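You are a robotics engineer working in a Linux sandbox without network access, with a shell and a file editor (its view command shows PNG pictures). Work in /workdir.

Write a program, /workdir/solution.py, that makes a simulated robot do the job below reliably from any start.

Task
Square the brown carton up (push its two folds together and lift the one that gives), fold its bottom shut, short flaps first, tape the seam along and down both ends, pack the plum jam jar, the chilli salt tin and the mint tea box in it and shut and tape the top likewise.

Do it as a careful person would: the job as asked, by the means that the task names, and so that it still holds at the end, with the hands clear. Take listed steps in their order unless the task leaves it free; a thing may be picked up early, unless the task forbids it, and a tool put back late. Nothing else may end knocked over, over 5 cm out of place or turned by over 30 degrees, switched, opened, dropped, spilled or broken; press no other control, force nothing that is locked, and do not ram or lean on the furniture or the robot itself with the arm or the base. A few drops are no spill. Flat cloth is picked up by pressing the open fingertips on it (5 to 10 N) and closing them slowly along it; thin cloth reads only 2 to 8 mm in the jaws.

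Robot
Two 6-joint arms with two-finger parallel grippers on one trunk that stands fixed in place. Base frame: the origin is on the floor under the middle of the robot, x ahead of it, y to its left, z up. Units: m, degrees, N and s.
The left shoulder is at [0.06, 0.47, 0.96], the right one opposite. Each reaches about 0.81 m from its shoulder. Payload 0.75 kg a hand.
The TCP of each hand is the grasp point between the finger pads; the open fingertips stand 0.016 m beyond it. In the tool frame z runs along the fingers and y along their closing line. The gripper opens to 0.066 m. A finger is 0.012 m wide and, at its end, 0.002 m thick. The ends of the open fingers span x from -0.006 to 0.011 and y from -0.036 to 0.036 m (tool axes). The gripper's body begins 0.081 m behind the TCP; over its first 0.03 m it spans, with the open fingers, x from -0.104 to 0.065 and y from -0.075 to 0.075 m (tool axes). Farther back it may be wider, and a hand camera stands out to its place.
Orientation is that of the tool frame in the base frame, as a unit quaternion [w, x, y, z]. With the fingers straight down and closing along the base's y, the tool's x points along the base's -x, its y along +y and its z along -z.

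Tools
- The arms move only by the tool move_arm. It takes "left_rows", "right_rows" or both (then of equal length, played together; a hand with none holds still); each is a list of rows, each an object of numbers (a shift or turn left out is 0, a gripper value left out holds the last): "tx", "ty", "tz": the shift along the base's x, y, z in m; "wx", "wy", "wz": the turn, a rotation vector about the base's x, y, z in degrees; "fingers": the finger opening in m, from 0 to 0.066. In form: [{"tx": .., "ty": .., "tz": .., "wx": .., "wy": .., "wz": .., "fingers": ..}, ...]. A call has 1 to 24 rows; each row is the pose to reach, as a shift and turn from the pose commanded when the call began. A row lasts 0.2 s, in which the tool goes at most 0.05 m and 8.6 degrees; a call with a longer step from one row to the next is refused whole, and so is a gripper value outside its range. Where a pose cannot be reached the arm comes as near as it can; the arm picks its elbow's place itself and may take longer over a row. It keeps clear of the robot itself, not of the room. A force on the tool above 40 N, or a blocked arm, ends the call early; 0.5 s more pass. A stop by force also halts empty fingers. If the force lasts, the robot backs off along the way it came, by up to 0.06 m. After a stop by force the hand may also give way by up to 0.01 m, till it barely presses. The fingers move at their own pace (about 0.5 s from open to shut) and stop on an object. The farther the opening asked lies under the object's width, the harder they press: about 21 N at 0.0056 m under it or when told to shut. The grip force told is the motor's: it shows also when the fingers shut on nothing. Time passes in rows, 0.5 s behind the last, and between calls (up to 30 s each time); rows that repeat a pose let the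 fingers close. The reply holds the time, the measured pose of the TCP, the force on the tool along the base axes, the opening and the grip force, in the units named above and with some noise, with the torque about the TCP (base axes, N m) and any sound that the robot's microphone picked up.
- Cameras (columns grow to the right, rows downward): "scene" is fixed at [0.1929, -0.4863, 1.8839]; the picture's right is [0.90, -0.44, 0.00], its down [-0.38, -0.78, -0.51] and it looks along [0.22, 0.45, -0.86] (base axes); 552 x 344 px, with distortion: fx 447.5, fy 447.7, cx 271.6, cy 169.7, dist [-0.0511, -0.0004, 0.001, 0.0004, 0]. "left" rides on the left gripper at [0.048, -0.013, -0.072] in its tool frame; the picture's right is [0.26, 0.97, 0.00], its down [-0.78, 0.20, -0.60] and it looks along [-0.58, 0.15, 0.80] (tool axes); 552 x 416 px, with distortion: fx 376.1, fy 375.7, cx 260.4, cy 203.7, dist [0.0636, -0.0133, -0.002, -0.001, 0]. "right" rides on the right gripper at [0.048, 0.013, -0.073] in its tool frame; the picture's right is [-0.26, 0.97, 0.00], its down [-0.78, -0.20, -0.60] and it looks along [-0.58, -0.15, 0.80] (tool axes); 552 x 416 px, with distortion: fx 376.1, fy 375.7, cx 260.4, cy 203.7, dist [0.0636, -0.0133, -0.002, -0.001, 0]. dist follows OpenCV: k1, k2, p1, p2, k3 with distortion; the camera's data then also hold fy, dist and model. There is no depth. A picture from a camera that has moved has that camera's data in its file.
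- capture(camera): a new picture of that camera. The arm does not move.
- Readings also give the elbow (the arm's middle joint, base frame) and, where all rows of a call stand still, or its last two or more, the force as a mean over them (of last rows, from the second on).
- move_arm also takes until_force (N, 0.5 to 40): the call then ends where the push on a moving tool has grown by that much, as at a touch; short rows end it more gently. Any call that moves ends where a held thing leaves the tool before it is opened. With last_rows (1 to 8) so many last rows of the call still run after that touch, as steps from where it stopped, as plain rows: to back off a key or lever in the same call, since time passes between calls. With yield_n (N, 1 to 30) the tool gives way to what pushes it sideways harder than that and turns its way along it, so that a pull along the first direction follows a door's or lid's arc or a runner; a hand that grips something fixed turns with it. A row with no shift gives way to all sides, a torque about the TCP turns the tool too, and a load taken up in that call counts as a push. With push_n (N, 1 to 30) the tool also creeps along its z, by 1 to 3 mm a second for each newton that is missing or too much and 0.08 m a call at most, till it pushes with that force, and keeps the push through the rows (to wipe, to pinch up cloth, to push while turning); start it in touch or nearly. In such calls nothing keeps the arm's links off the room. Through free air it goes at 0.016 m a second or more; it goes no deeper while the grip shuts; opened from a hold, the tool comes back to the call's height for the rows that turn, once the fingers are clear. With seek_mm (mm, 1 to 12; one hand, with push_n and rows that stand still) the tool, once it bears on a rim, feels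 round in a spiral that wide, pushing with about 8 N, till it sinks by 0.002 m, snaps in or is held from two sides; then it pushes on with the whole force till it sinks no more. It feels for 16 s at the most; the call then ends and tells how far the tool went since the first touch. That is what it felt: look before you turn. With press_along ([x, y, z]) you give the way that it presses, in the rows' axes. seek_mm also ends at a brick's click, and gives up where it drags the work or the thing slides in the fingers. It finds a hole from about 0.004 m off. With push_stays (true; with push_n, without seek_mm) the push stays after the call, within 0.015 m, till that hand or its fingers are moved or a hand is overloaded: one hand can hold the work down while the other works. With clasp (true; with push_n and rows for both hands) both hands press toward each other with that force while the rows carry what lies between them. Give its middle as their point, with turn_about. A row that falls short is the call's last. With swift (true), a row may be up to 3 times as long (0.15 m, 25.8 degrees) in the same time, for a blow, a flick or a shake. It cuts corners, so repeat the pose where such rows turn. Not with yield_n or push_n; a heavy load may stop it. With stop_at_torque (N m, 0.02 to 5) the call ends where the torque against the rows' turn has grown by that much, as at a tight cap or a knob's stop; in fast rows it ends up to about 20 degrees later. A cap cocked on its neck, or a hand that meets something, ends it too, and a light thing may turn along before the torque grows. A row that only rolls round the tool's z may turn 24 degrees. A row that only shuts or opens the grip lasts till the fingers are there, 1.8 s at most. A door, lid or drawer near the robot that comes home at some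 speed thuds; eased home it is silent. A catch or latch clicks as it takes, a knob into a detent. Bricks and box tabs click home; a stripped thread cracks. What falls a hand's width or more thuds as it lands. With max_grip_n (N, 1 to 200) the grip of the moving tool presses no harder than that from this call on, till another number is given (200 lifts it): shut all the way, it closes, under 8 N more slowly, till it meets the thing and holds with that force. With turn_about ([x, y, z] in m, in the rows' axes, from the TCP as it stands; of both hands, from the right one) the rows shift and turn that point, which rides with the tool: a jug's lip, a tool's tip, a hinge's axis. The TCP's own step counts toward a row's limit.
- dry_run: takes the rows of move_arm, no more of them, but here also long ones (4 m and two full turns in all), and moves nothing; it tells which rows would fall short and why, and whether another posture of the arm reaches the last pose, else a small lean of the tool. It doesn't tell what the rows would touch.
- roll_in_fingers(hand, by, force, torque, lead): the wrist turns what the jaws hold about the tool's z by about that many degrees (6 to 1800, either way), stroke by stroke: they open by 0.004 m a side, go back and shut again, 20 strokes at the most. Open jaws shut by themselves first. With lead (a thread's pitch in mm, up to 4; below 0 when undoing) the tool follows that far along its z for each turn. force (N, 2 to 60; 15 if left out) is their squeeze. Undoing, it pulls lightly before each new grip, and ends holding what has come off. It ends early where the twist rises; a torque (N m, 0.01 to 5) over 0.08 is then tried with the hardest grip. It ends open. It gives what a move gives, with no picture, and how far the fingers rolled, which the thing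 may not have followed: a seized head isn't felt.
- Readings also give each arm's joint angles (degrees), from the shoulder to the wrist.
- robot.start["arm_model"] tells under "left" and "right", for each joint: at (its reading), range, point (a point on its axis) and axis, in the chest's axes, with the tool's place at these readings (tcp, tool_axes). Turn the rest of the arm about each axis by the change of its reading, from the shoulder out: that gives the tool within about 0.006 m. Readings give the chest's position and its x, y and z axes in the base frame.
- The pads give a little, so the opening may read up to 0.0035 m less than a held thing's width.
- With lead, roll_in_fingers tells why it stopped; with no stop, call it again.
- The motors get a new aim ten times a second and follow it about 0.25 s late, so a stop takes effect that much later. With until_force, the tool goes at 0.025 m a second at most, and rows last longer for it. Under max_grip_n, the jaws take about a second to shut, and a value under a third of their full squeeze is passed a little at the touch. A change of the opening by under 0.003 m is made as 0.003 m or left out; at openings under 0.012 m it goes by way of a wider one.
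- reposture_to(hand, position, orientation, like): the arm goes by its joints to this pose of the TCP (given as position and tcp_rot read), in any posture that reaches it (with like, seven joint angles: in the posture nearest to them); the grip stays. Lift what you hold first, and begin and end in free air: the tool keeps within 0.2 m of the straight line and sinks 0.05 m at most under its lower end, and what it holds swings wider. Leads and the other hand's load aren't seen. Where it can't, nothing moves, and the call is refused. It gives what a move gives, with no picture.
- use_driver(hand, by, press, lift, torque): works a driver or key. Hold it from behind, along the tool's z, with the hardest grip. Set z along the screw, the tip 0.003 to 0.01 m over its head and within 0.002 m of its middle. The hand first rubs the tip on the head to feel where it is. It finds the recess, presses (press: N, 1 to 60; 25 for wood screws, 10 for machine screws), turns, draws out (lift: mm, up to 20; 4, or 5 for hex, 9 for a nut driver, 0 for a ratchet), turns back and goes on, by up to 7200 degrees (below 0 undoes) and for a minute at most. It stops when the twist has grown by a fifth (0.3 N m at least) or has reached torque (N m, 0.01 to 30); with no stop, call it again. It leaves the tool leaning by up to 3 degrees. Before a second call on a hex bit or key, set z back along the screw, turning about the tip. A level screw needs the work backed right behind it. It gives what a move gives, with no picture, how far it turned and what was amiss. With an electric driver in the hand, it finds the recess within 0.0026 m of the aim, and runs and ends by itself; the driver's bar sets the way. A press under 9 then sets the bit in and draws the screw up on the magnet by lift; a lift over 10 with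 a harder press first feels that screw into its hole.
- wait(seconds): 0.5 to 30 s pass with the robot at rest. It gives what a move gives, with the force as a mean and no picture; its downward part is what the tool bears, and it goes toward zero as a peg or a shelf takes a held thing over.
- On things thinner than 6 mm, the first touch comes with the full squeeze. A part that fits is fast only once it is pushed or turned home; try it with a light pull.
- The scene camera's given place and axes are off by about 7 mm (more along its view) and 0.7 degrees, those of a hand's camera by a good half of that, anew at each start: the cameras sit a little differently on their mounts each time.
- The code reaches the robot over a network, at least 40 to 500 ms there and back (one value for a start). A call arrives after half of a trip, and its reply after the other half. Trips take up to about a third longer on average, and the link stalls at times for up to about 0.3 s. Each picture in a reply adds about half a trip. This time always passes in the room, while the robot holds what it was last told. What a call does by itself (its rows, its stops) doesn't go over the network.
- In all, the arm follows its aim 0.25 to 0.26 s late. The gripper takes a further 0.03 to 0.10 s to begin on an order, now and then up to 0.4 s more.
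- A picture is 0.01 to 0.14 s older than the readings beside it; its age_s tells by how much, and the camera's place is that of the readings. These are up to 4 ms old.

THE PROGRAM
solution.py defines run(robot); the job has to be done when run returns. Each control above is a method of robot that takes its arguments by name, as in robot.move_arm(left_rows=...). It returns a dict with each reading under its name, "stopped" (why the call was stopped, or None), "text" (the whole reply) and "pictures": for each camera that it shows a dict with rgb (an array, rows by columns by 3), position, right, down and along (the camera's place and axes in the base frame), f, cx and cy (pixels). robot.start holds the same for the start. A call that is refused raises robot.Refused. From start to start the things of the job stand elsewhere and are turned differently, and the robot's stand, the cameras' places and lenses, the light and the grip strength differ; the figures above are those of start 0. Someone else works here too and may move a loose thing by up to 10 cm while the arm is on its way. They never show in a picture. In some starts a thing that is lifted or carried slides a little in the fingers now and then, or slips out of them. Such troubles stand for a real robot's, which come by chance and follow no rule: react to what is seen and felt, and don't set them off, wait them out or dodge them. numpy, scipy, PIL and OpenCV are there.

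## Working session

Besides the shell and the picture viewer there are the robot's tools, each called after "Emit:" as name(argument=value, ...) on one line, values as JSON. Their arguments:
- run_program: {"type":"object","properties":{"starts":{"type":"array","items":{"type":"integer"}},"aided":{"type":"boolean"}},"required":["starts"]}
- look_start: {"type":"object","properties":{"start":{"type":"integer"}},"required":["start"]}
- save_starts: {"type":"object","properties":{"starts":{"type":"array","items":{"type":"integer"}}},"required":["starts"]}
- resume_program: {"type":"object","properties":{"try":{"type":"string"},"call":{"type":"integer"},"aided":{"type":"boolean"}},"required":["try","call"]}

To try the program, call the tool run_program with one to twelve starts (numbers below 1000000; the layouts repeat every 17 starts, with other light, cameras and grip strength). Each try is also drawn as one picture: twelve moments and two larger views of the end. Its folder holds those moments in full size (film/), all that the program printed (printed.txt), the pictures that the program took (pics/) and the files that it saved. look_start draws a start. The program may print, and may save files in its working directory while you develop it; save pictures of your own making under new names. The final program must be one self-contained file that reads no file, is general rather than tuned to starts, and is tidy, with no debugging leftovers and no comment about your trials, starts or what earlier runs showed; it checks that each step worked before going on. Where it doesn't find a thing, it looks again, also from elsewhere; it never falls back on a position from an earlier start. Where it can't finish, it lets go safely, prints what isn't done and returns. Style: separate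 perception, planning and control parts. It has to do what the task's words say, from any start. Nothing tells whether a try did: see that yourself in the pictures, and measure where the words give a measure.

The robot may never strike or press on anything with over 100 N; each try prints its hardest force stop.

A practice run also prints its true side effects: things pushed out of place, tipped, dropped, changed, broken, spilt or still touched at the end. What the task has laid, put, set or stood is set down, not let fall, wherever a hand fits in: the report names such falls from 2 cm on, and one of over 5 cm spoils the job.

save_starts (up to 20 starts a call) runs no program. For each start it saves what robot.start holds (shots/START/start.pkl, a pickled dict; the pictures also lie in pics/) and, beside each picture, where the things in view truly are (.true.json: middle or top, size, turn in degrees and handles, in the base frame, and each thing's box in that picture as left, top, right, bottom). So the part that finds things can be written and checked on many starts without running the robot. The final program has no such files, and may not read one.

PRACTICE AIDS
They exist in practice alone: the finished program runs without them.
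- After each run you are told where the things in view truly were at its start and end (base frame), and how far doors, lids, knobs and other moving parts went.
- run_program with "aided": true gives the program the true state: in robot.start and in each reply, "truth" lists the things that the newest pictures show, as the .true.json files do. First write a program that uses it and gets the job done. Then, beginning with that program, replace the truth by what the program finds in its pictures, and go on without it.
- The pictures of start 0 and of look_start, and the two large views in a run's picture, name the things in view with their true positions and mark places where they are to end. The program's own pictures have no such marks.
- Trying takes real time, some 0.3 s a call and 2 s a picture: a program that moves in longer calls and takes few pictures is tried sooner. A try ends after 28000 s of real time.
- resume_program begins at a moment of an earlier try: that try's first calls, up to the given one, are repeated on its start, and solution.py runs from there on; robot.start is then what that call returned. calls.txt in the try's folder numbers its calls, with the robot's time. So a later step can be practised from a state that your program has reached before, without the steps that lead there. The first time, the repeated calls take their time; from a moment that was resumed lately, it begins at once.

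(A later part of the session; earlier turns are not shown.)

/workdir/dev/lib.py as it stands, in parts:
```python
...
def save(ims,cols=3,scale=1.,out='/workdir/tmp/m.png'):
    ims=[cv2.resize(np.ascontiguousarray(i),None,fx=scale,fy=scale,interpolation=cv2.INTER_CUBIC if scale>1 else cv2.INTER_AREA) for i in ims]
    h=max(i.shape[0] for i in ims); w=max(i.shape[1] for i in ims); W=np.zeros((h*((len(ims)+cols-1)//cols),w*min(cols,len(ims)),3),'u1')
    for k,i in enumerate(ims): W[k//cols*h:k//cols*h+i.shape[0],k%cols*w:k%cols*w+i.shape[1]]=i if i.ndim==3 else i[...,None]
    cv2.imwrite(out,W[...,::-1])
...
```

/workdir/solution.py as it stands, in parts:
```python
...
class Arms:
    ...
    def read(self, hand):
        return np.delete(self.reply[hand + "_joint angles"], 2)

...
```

Emit:
run_program(starts=[102,105,109,110,113,117], aided=true)

```text
start 102: the program ran to its end; ended at 103 s after 52 calls; force stops 0; side effects: none; picture: runs/062_start102/film.png
truly, at the start (base frame, m): brown carton middle [0.465, 0.12, 0.742], turned -90.0 degrees; plum jam jar middle [0.482, -0.24, 0.775], turned -94.0 degrees; brown carton inside top [0.422, 0.12, 0.818], turned -90.0 degrees; chilli salt tin middle [0.572, -0.246, 0.77], turned -94.0 degrees; mint tea box middle [0.662, -0.252, 0.777], turned -94.0 degrees; brown carton left bottom flap middle [0.382, 0.15, 0.748], turned to 0.0 degrees (shut 90.0, open 0.0); brown carton front bottom flap middle [0.378, 0.12, 0.742], turned to 0.0 degrees (shut 90.0, open 0.0); brown carton left wall middle [0.465, 0.15, 0.748], turned to 2.0 degrees (shut 90.0, open 0.0); brown carton back bottom flap middle [0.378, -0.03, 0.751], turned to 0.0 degrees (shut 90.0, open 0.0); brown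 carton right bottom flap middle [0.382, -0.06, 0.744], turned to -0.0 degrees (shut 90.0, open 0.0); brown carton right wall middle [0.464, -0.06, 0.744], turned to 2.0 degrees (shut 90.0, open 0.0); brown carton back wall middle [0.464, -0.03, 0.751], turned to 178.0 degrees (shut 90.0, open 0.0); brown carton left top flap middle [0.547, 0.15, 0.748], turned to 0.0 degrees (shut 90.0, open 0.0); brown carton front top flap middle [0.551, 0.12, 0.742], turned to 0.0 degrees (shut 90.0, open 0.0); pantry tray middle [0.572, -0.246, 0.746], turned -94.0 degrees; brown carton right top flap middle [0.547, -0.06, 0.744], turned to -0.0 degrees (shut 90.0, open 0.0)
truly, at the end (base frame, m): brown carton middle [0.465, 0.12, 0.742], turned -90.0 degrees; plum jam jar middle [0.482, -0.24, 0.775], turned -94.0 degrees; brown carton inside top [0.422, 0.12, 0.818], turned -90.0 degrees; chilli salt tin middle [0.572, -0.246, 0.77], turned -94.0 degrees; mint tea box middle [0.662, -0.252, 0.777], turned -94.0 degrees; red tape gun middle [0.506, 0.4, 0.769], turned 0.0 degrees; pantry tray middle [0.572, -0.246, 0.746], turned -94.0 degrees; brown carton left wall middle [0.465, 0.15, 0.748], turned to 2.0 degrees (shut 90.0, open 0.0); brown carton left bottom flap middle [0.382, 0.15, 0.748], turned to 0.0 degrees (shut 90.0, open 0.0); brown carton back top flap middle [0.551, -0.03, 0.751], turned to 0.0 degrees (shut 90.0, open 0.0); brown carton left top flap middle [0.547, 0.15, 0.748], turned to 0.0 degrees (shut 90.0, open 0.0); tea towel middle [0.584, -0.501, 0.752], its own corners [[0.441, -0.362, 0.741], [0.46, -0.605, 0.741], [0.712, -0.628, 0.741], [0.709, -0.395, 0.741]], 48% lying open; brown carton front bottom flap middle [0.378, 0.12, 0.742], turned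 to 0.0 degrees (shut 90.0, open 0.0); brown carton front top flap middle [0.551, 0.12, 0.742], turned to 0.0 degrees (shut 90.0, open 0.0); brown carton back wall middle [0.464, -0.03, 0.751], turned to 178.0 degrees (shut 90.0, open 0.0); brown carton back bottom flap middle [0.378, -0.03, 0.751], turned to 0.0 degrees (shut 90.0, open 0.0)
truly, parts that move: brown carton left bottom flap turns from 90 (shut) to 0 (open) degrees: 0 at the start, 0 to 0 on the way, 0 at the end; brown carton front bottom flap turns from 90 (shut) to 0 (open) degrees: 0 at the start, 0 to 0 on the way, 0 at the end; brown carton left wall turns from 90 (shut) to 0 (open) degrees: 2 at the start, 2 to 2 on the way, 2 at the end; brown carton back bottom flap turns from 90 (shut) to 0 (open) degrees: 0 at the start, 0 to 0 on the way, 0 at the end; brown carton right bottom flap turns from 90 (shut) to 0 (open) degrees: -0 at the start, -0 to -0 on the way, -0 at the end; brown carton right wall turns from 90 (shut) to 0 (open) degrees: 2 at the start, 2 to 2 on the way, 2 at the end; brown carton back wall turns from 90 (shut) to 0 (open) degrees: 178 at the start, 178 to 178 on the way, 178 at the end; brown carton left top flap turns from 90 (shut) to 0 (open) degrees: 0 at the start, 0 to 0 on the way, 0 at the end
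t 102.8

start 105: the program ran to its end; ended at 103 s after 53 calls; force stops 0; side effects: none; picture: runs/062_start105/film.png
truly, at the start (base frame, m): brown carton middle [0.315, 0.12, 0.742], turned -90.0 degrees; plum jam jar middle [0.255, -0.26, 0.775], turned -90.0 degrees; brown carton inside top [0.272, 0.12, 0.818], turned -90.0 degrees; chilli salt tin middle [0.345, -0.26, 0.77], turned -90.0 degrees; mint tea box middle [0.435, -0.26, 0.777], turned -90.0 degrees; brown carton right top flap middle [0.397, -0.06, 0.744], turned to -0.0 degrees (shut 90.0, open 0.0); pantry tray middle [0.345, -0.26, 0.746], turned -90.0 degrees; brown carton back top flap middle [0.401, -0.03, 0.751], turned to 0.0 degrees (shut 90.0, open 0.0); brown carton back wall middle [0.314, -0.03, 0.751], turned to 178.0 degrees (shut 90.0, open 0.0); brown carton back bottom flap middle [0.228, -0.03, 0.751], turned to 0.0 degrees (shut 90.0, open 0.0); brown carton left bottom flap middle [0.232, 0.15, 0.748], turned to 0.0 degrees (shut 90.0, open 0.0); brown carton left wall middle [0.315, 0.15, 0.748], turned to 2.0 degrees (shut 90.0, open 0.0); brown carton front bottom flap middle [0.228, 0.12, 0.742], turned to 0.0 degrees (shut 90.0, open 0.0); brown carton front top flap middle [0.401, 0.12, 0.742], turned to 0.0 degrees (shut 90.0, open 0.0); brown carton left top flap middle [0.397, 0.15, 0.748], turned to 0.0 degrees (shut 90.0, open 0.0); tea towel middle [0.434, -0.501, 0.752], its own corners [[0.291, -0.362, 0.741], [0.31, -0.605, 0.741], [0.562, -0.628, 0.741], [0.559, -0.395, 0.741]], 48% lying open
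truly, at the end (base frame, m): brown carton middle [0.315, 0.12, 0.742], turned -90.0 degrees; plum jam jar middle [0.255, -0.26, 0.775], turned -90.0 degrees; brown carton inside top [0.272, 0.12, 0.818], turned -90.0 degrees; chilli salt tin middle [0.345, -0.26, 0.77], turned -90.0 degrees; mint tea box middle [0.435, -0.26, 0.777], turned -90.0 degrees; red tape gun middle [0.356, 0.4, 0.769], turned 0.0 degrees; pantry tray middle [0.345, -0.26, 0.746], turned -90.0 degrees; brown carton back top flap middle [0.401, -0.03, 0.751], turned to 0.0 degrees (shut 90.0, open 0.0); brown carton left wall middle [0.315, 0.15, 0.748], turned to 2.0 degrees (shut 90.0, open 0.0); brown carton left bottom flap middle [0.232, 0.15, 0.748], turned to 0.0 degrees (shut 90.0, open 0.0); tea towel middle [0.434, -0.501, 0.752], its own corners [[0.291, -0.362, 0.741], [0.31, -0.605, 0.741], [0.562, -0.628, 0.741], [0.559, -0.395, 0.741]], 48% lying open; brown carton left top flap middle [0.397, 0.15, 0.748], turned to 0.0 degrees (shut 90.0, open 0.0); brown carton back wall middle [0.314, -0.03, 0.751], turned to 178.0 degrees (shut 90.0, open 0.0); brown carton front bottom flap middle [0.228, 0.12, 0.742], turned to 0.0 degrees (shut 90.0, open 0.0); brown carton front top flap middle [0.401, 0.12, 0.742], turned to 0.0 degrees (shut 90.0, open 0.0); brown carton back bottom flap middle [0.228, -0.03, 0.751], turned to 0.0 degrees (shut 90.0, open 0.0)
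truly, parts that move: brown carton right top flap turns from 90 (shut) to 0 (open) degrees: -0 at the start, -0 to -0 on the way, -0 at the end; brown carton back top flap turns from 90 (shut) to 0 (open) degrees: 0 at the start, 0 to 0 on the way, 0 at the end; brown carton back wall turns from 90 (shut) to 0 (open) degrees: 178 at the start, 178 to 178 on the way, 178 at the end; brown carton back bottom flap turns from 90 (shut) to 0 (open) degrees: 0 at the start, 0 to 0 on the way, 0 at the end; brown carton left bottom flap turns from 90 (shut) to 0 (open) degrees: 0 at the start, 0 to 0 on the way, 0 at the end; brown carton left wall turns from 90 (shut) to 0 (open) degrees: 2 at the start, 2 to 2 on the way, 2 at the end; brown carton front bottom flap turns from 90 (shut) to 0 (open) degrees: 0 at the start, 0 to 0 on the way, 0 at the end; brown carton front top flap turns from 90 (shut) to 0 (open) degrees: 0 at the start, 0 to 0 on the way, 0 at the end
t 102.5

start 109: the program ran to its end; ended at 105 s after 50 calls; force stops 0; side effects: none; picture: runs/062_start109/film.png
truly, at the start (base frame, m): plum jam jar middle [0.253, -0.251, 0.775], turned -114.0 degrees; brown carton inside top [0.348, 0.046, 0.818], turned -9.0 degrees; chilli salt tin middle [0.335, -0.288, 0.77], turned -114.0 degrees; mint tea box middle [0.418, -0.324, 0.777], turned -114.0 degrees; brown carton left wall middle [0.325, 0.092, 0.748], turned to 2.0 degrees (shut 90.0, open 0.0); brown carton left bottom flap middle [0.312, 0.01, 0.748], turned to 0.0 degrees (shut 90.0, open 0.0); brown carton left top flap middle [0.338, 0.173, 0.748], turned to 0.0 degrees (shut 90.0, open 0.0); brown carton front bottom flap middle [0.342, 0.002, 0.742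], turned to 0.0 degrees (shut 90.0, open 0.0); brown carton front top flap middle [0.368, 0.172, 0.742], turned to 0.0 degrees (shut 90.0, open 0.0); brown carton back wall middle [0.503, 0.064, 0.751], turned to 178.0 degrees (shut 90.0, open 0.0); brown carton back bottom flap middle [0.49, -0.021, 0.751], turned to 0.0 degrees (shut 90.0, open 0.0); brown carton back top flap middle [0.516, 0.149, 0.751], turned to 0.0 degrees (shut 90.0, open 0.0); pantry tray middle [0.335, -0.288, 0.746], turned -114.0 degrees; brown carton right bottom flap middle [0.52, -0.022, 0.744], turned to -0.0 degrees (shut 90.0, open 0.0); red tape gun middle [0.331, 0.375, 0.769], turned 23.0 degrees; tea towel middle [0.434, -0.551, 0.752], its own corners [[0.291, -0.412, 0.741], [0.31, -0.655, 0.741], [0.562, -0.678, 0.741], [0.559, -0.445, 0.741]], 48% lying open
truly, at the end (base frame, m): plum jam jar middle [0.253, -0.251, 0.775], turned -114.0 degrees; brown carton inside top [0.348, 0.046, 0.818], turned -9.0 degrees; chilli salt tin middle [0.335, -0.288, 0.77], turned -114.0 degrees; mint tea box middle [0.418, -0.324, 0.777], turned -114.0 degrees; red tape gun middle [0.331, 0.375, 0.769], turned 23.0 degrees; pantry tray middle [0.335, -0.288, 0.746], turned -114.0 degrees; brown carton left top flap middle [0.338, 0.173, 0.748], turned to 0.0 degrees (shut 90.0, open 0.0); brown carton front top flap middle [0.368, 0.172, 0.742], turned to 0.0 degrees (shut 90.0, open 0.0); tea towel middle [0.434, -0.551, 0.752], its own corners [[0.291, -0.412, 0.741], [0.31, -0.655, 0.741], [0.562, -0.678, 0.741], [0.559, -0.445, 0.741]], 48% lying open; brown carton left wall middle [0.325, 0.092, 0.748], turned to 2.0 degrees (shut 90.0, open 0.0); brown carton back top flap middle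 [0.516, 0.149, 0.751], turned to 0.0 degrees (shut 90.0, open 0.0); brown carton back bottom flap middle [0.49, -0.021, 0.751], turned to 0.0 degrees (shut 90.0, open 0.0); brown carton left bottom flap middle [0.312, 0.01, 0.748], turned to 0.0 degrees (shut 90.0, open 0.0); brown carton front bottom flap middle [0.342, 0.002, 0.742], turned to 0.0 degrees (shut 90.0, open 0.0); brown carton back wall middle [0.503, 0.064, 0.751], turned to 178.0 degrees (shut 90.0, open 0.0)
truly, parts that move: brown carton left wall turns from 90 (shut) to 0 (open) degrees: 2 at the start, 2 to 2 on the way, 2 at the end; brown carton left bottom flap turns from 90 (shut) to 0 (open) degrees: 0 at the start, 0 to 0 on the way, 0 at the end; brown carton left top flap turns from 90 (shut) to 0 (open) degrees: 0 at the start, 0 to 0 on the way, 0 at the end; brown carton front bottom flap turns from 90 (shut) to 0 (open) degrees: 0 at the start, 0 to 0 on the way, 0 at the end; brown carton front top flap turns from 90 (shut) to 0 (open) degrees: 0 at the start, 0 to 0 on the way, 0 at the end; brown carton back wall turns from 90 (shut) to 0 (open) degrees: 178 at the start, 178 to 178 on the way, 178 at the end; brown carton back bottom flap turns from 90 (shut) to 0 (open) degrees: 0 at the start, 0 to 0 on the way, 0 at the end; brown carton back top flap turns from 90 (shut) to 0 (open) degrees: 0 at the start, 0 to 0 on the way, 0 at the end
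t 104.1

start 110: the program ran to its end; ended at 112 s after 53 calls; force stops 0; side effects: none; picture: runs/062_start110/film.png
truly, at the start (base frame, m): plum jam jar middle [0.368, -0.228, 0.775], turned -102.0 degrees; brown carton inside top [0.318, 0.139, 0.818], turned -109.0 degrees; chilli salt tin middle [0.456, -0.246, 0.77], turned -102.0 degrees; mint tea box middle [0.544, -0.264, 0.777], turned -102.0 degrees; pantry tray middle [0.456, -0.246, 0.746], turned -102.0 degrees; brown carton back top flap middle [0.391, -0.045, 0.751], turned to 0.0 degrees (shut 90.0, open 0.0); brown carton back wall middle [0.309, -0.016, 0.751], turned to 178.0 degrees (shut 90.0, open 0.0); brown carton left bottom flap middle [0.29, 0.181, 0.748], turned to 0.0 degrees (shut 90.0, open 0.0); brown carton back bottom flap middle [0.228, 0.012, 0.751], turned to 0.0 degrees (shut 90.0, open 0.0); brown carton front bottom flap middle [0.277, 0.154, 0.742], turned to 0.0 degrees (shut 90.0, open 0.0); brown carton left wall middle [0.368, 0.154, 0.748], turned to 2.0 degrees (shut 90.0, open 0.0); brown carton left top flap middle [0.446, 0.127, 0.748], turned to 0.0 degrees (shut 90.0, open 0.0); brown carton front top flap middle [0.44, 0.097, 0.742], turned to 0.0 degrees (shut 90.0, open 0.0); tea towel middle [0.484, -0.501, 0.752], its own corners [[0.341, -0.362, 0.741], [0.36, -0.605, 0.741], [0.612, -0.628, 0.741], [0.609, -0.395, 0.741]], 48% lying open
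truly, at the end (base frame, m): brown carton middle [0.358, 0.125, 0.742], turned -109.0 degrees; plum jam jar middle [0.368, -0.228, 0.775], turned -102.0 degrees; brown carton inside top [0.318, 0.139, 0.818], turned -109.0 degrees; chilli salt tin middle [0.456, -0.246, 0.77], turned -102.0 degrees; mint tea box middle [0.544, -0.264, 0.777], turned -102.0 degrees; red tape gun middle [0.448, 0.439, 0.769], turned -22.0 degrees; pantry tray middle [0.456, -0.246, 0.746], turned -102.0 degrees; tea towel middle [0.484, -0.501, 0.752], its own corners [[0.341, -0.362, 0.741], [0.36, -0.605, 0.741], [0.612, -0.628, 0.741], [0.609, -0.395, 0.741]], 48% lying open; brown carton back top flap middle [0.391, -0.045, 0.751], turned to 0.0 degrees (shut 90.0, open 0.0); brown carton left bottom flap middle [0.29, 0.181, 0.748], turned to 0.0 degrees (shut 90.0, open 0.0); brown carton left wall middle [0.368, 0.154, 0.748], turned to 2.0 degrees (shut 90.0, open 0.0); brown carton front bottom flap middle [0.277, 0.154, 0.742], turned to 0.0 degrees (shut 90.0, open 0.0); brown carton left top flap middle [0.446, 0.127, 0.748], turned to 0.0 degrees (shut 90.0, open 0.0); brown carton back wall middle [0.309, -0.016, 0.751], turned to 178.0 degrees (shut 90.0, open 0.0); brown carton front top flap middle [0.44, 0.097, 0.742], turned to 0.0 degrees (shut 90.0, open 0.0); leaflet middle [0.758, 0.068, 0.873], turned -82.0 degrees
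truly, parts that move: brown carton back top flap turns from 90 (shut) to 0 (open) degrees: 0 at the start, 0 to 0 on the way, 0 at the end; brown carton back wall turns from 90 (shut) to 0 (open) degrees: 178 at the start, 178 to 178 on the way, 178 at the end; brown carton left bottom flap turns from 90 (shut) to 0 (open) degrees: 0 at the start, 0 to 0 on the way, 0 at the end; brown carton back bottom flap turns from 90 (shut) to 0 (open) degrees: 0 at the start, 0 to 0 on the way, 0 at the end; brown carton front bottom flap turns from 90 (shut) to 0 (open) degrees: 0 at the start, 0 to 0 on the way, 0 at the end; brown carton left wall turns from 90 (shut) to 0 (open) degrees: 2 at the start, 2 to 2 on the way, 2 at the end; brown carton left top flap turns from 90 (shut) to 0 (open) degrees: 0 at the start, 0 to 0 on the way, 0 at the end; brown carton front top flap turns from 90 (shut) to 0 (open) degrees: 0 at the start, 0 to 0 on the way, 0 at the end
t 111.7

start 113: the program ran to its end; ended at 117 s after 51 calls; force stops 0; side effects: none; picture: runs/062_start113/film.png
truly, at the start (base frame, m): brown carton middle [0.471, 0.203, 0.742], turned -92.0 degrees; plum jam jar middle [0.646, -0.296, 0.775], turned 81.0 degrees; brown carton inside top [0.429, 0.205, 0.818], turned -92.0 degrees; chilli salt tin middle [0.557, -0.282, 0.77], turned 81.0 degrees; mint tea box middle [0.468, -0.268, 0.777], turned 81.0 degrees; brown carton back bottom flap middle [0.38, 0.056, 0.751], turned to 0.0 degrees (shut 90.0, open 0.0); brown carton front bottom flap middle [0.385, 0.206, 0.742], turned to 0.0 degrees (shut 90.0, open 0.0); brown carton left bottom flap middle [0.39, 0.236, 0.748], turned to 0.0 degrees (shut 90.0, open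 0.0); brown carton back wall middle [0.466, 0.053, 0.751], turned to 178.0 degrees (shut 90.0, open 0.0); brown carton left wall middle [0.472, 0.233, 0.748], turned to 2.0 degrees (shut 90.0, open 0.0); brown carton back top flap middle [0.553, 0.05, 0.751], turned to 0.0 degrees (shut 90.0, open 0.0); brown carton front top flap middle [0.558, 0.2, 0.742], turned to 0.0 degrees (shut 90.0, open 0.0); brown carton left top flap middle [0.555, 0.23, 0.748], turned to 0.0 degrees (shut 90.0, open 0.0); tea towel middle [0.534, -0.501, 0.752], its own corners [[0.391, -0.362, 0.741], [0.41, -0.605, 0.741], [0.662, -0.628, 0.741], [0.659, -0.395, 0.741]], 48% lying open
truly, at the end (base frame, m): brown carton middle [0.471, 0.203, 0.742], turned -92.0 degrees; plum jam jar middle [0.646, -0.296, 0.775], turned 81.0 degrees; brown carton inside top [0.429, 0.205, 0.818], turned -92.0 degrees; chilli salt tin middle [0.557, -0.282, 0.77], turned 81.0 degrees; mint tea box middle [0.468, -0.268, 0.777], turned 81.0 degrees; red tape gun middle [0.571, 0.43, 0.769], turned 5.0 degrees; pantry tray middle [0.557, -0.282, 0.746], turned 81.0 degrees; brown carton left wall middle [0.472, 0.233, 0.748], turned to 2.0 degrees (shut 90.0, open 0.0); brown carton left top flap middle [0.555, 0.23, 0.748], turned to 0.0 degrees (shut 90.0, open 0.0); brown carton left bottom flap middle [0.39, 0.236, 0.748], turned to 0.0 degrees (shut 90.0, open 0.0); brown carton front top flap middle [0.558, 0.2, 0.742], turned to 0.0 degrees (shut 90.0, open 0.0); brown carton front bottom flap middle [0.385, 0.206, 0.742], turned to 0.0 degrees (shut 90.0, open 0.0); tea towel middle [0.534, -0.501, 0.752], its own corners [[0.391, -0.362, 0.741], [0.41, -0.605, 0.741], [0.662, -0.628, 0.741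], [0.659, -0.395, 0.741]], 48% lying open; brown carton back wall middle [0.466, 0.053, 0.751], turned to 178.0 degrees (shut 90.0, open 0.0); brown carton back top flap middle [0.553, 0.05, 0.751], turned to 0.0 degrees (shut 90.0, open 0.0); brown carton back bottom flap middle [0.38, 0.056, 0.751], turned to 0.0 degrees (shut 90.0, open 0.0)
truly, parts that move: brown carton back bottom flap turns from 90 (shut) to 0 (open) degrees: 0 at the start, 0 to 0 on the way, 0 at the end; brown carton front bottom flap turns from 90 (shut) to 0 (open) degrees: 0 at the start, 0 to 0 on the way, 0 at the end; brown carton left bottom flap turns from 90 (shut) to 0 (open) degrees: 0 at the start, 0 to 0 on the way, 0 at the end; brown carton back wall turns from 90 (shut) to 0 (open) degrees: 178 at the start, 178 to 178 on the way, 178 at the end; brown carton left wall turns from 90 (shut) to 0 (open) degrees: 2 at the start, 2 to 2 on the way, 2 at the end; brown carton back top flap turns from 90 (shut) to 0 (open) degrees: 0 at the start, 0 to 0 on the way, 0 at the end; brown carton front top flap turns from 90 (shut) to 0 (open) degrees: 0 at the start, 0 to 0 on the way, 0 at the end; brown carton left top flap turns from 90 (shut) to 0 (open) degrees: 0 at the start, 0 to 0 on the way, 0 at the end
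t 116.3

start 117: the program ran to its end; ended at 102 s after 51 calls; force stops 0; side effects: none; picture: runs/062_start117/film.png
truly, at the start (base frame, m): brown carton middle [0.337, 0.116, 0.742], turned -11.0 degrees; plum jam jar middle [0.612, -0.292, 0.775], turned 90.0 degrees; brown carton inside top [0.329, 0.074, 0.818], turned -11.0 degrees; chilli salt tin middle [0.522, -0.292, 0.77], turned 90.0 degrees; mint tea box middle [0.432, -0.292, 0.777], turned 90.0 degrees; brown carton left wall middle [0.308, 0.121, 0.748], turned to 2.0 degrees (shut 90.0, open 0.0); brown carton left bottom flap middle [0.292, 0.04, 0.748], turned to 0.0 degrees (shut 90.0, open 0.0); brown carton left top flap middle [0.323, 0.202, 0.748], turned to 0.0 degrees (shut 90.0, open 0.0); brown carton front bottom flap middle [0.321, 0.031, 0.742], turned to 0.0 degrees (shut 90.0, open 0.0); brown carton front top flap middle [0.353, 0.201, 0.742], turned to 0.0 degrees (shut 90.0, open 0.0); brown carton back wall middle [0.485, 0.088, 0.751], turned to 178.0 degrees (shut 90.0, open 0.0); red tape gun middle [0.369, 0.291, 0.769], turned -2.0 degrees; brown carton back bottom flap middle [0.469, 0.004, 0.751], turned to 0.0 degrees (shut 90.0, open 0.0); brown carton back top flap middle [0.5, 0.173, 0.751], turned to 0.0 degrees (shut 90.0, open 0.0); pantry tray middle [0.522, -0.292, 0.746], turned 90.0 degrees; leaflet middle [0.721, 0.009, 0.873], turned -96.0 degrees
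truly, at the end (base frame, m): brown carton middle [0.337, 0.116, 0.742], turned -11.0 degrees; plum jam jar middle [0.612, -0.292, 0.775], turned 90.0 degrees; brown carton inside top [0.329, 0.074, 0.818], turned -11.0 degrees; chilli salt tin middle [0.522, -0.292, 0.77], turned 90.0 degrees; mint tea box middle [0.432, -0.292, 0.777], turned 90.0 degrees; red tape gun middle [0.369, 0.291, 0.769], turned -2.0 degrees; brown carton left top flap middle [0.323, 0.202, 0.748], turned to 0.0 degrees (shut 90.0, open 0.0); brown carton front top flap middle [0.353, 0.201, 0.742], turned to 0.0 degrees (shut 90.0, open 0.0); pantry tray middle [0.522, -0.292, 0.746], turned 90.0 degrees; brown carton left wall middle [0.308, 0.121, 0.748], turned to 2.0 degrees (shut 90.0, open 0.0); brown carton back top flap middle [0.5, 0.173, 0.751], turned to 0.0 degrees (shut 90.0, open 0.0); brown carton left bottom flap middle [0.292, 0.04, 0.748], turned to 0.0 degrees (shut 90.0, open 0.0); brown carton front bottom flap middle [0.321, 0.031, 0.742], turned to 0.0 degrees (shut 90.0, open 0.0); brown carton back wall middle [0.485, 0.088, 0.751], turned to 178.0 degrees (shut 90.0, open 0.0); brown carton back bottom flap middle [0.469, 0.004, 0.751], turned to 0.0 degrees (shut 90.0, open 0.0); tea towel middle [0.484, -0.601, 0.752], its own corners [[0.341, -0.462, 0.741], [0.36, -0.705, 0.741], [0.612, -0.728, 0.741], [0.609, -0.495, 0.741]], 48% lying open
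truly, parts that move: brown carton left wall turns from 90 (shut) to 0 (open) degrees: 2 at the start, 2 to 2 on the way, 2 at the end; brown carton left bottom flap turns from 90 (shut) to 0 (open) degrees: 0 at the start, 0 to 0 on the way, 0 at the end; brown carton left top flap turns from 90 (shut) to 0 (open) degrees: 0 at the start, 0 to 0 on the way, 0 at the end; brown carton front bottom flap turns from 90 (shut) to 0 (open) degrees: 0 at the start, 0 to 0 on the way, 0 at the end; brown carton front top flap turns from 90 (shut) to 0 (open) degrees: 0 at the start, 0 to 0 on the way, 0 at the end; brown carton back wall turns from 90 (shut) to 0 (open) degrees: 178 at the start, 178 to 178 on the way, 178 at the end; brown carton back bottom flap turns from 90 (shut) to 0 (open) degrees: 0 at the start, 0 to 0 on the way, 0 at the end; brown carton back top flap turns from 90 (shut) to 0 (open) degrees: 0 at the start, 0 to 0 on the way, 0 at the end
t 101.5
```

```bash
cd /workdir; ls runs | tail -6
```

```text
062_start102
062_start105
062_start109
062_start110
062_start113
062_start117
```

```bash
cd /workdir; ls -la --time-style=full-iso runs/062_start1*/log.pkl | cut -c30-; ls -la --time-style=full-iso solution.py| cut -c30-; cat >> dev/lib.py <<'E'
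def load(run):
    L=pickle.load(open(glob.glob(f'/workdir/runs/{run}*/log.pkl')[0],'rb'))
    for v in L: v['picture']['rgb']=cv2.imdecode(v.pop('jpg'),1); v['T']={t['name']:t for t in v['truth'] or []}
    return L
E
python3 - <<'E'
exec(open('/workdir/dev/lib.py').read())
ims=[]
for r in (102,105,109,110,113,117): ims.append(load(f'062_start{r}')[0]['picture']['rgb'])
for r in (102,113,117):
    L=load(f'062_start{r}'); ims+= [L[k]['picture']['rgb'][::-1,::-1] for k in (16,17,18)]
save(ims,3,.95)
E
```

```text
569 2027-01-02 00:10:21.555959661 +0000 runs/062_start102/log.pkl
657 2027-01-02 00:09:53.495958478 +0000 runs/062_start105/log.pkl
928 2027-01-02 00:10:31.851960095 +0000 runs/062_start109/log.pkl
995 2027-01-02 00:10:04.619958947 +0000 runs/062_start110/log.pkl
827 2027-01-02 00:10:10.488974914 +0000 runs/062_start113/log.pkl
463 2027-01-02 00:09:50.288026625 +0000 runs/062_start117/log.pkl
7 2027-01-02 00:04:29.835944826 +0000 solution.py
```

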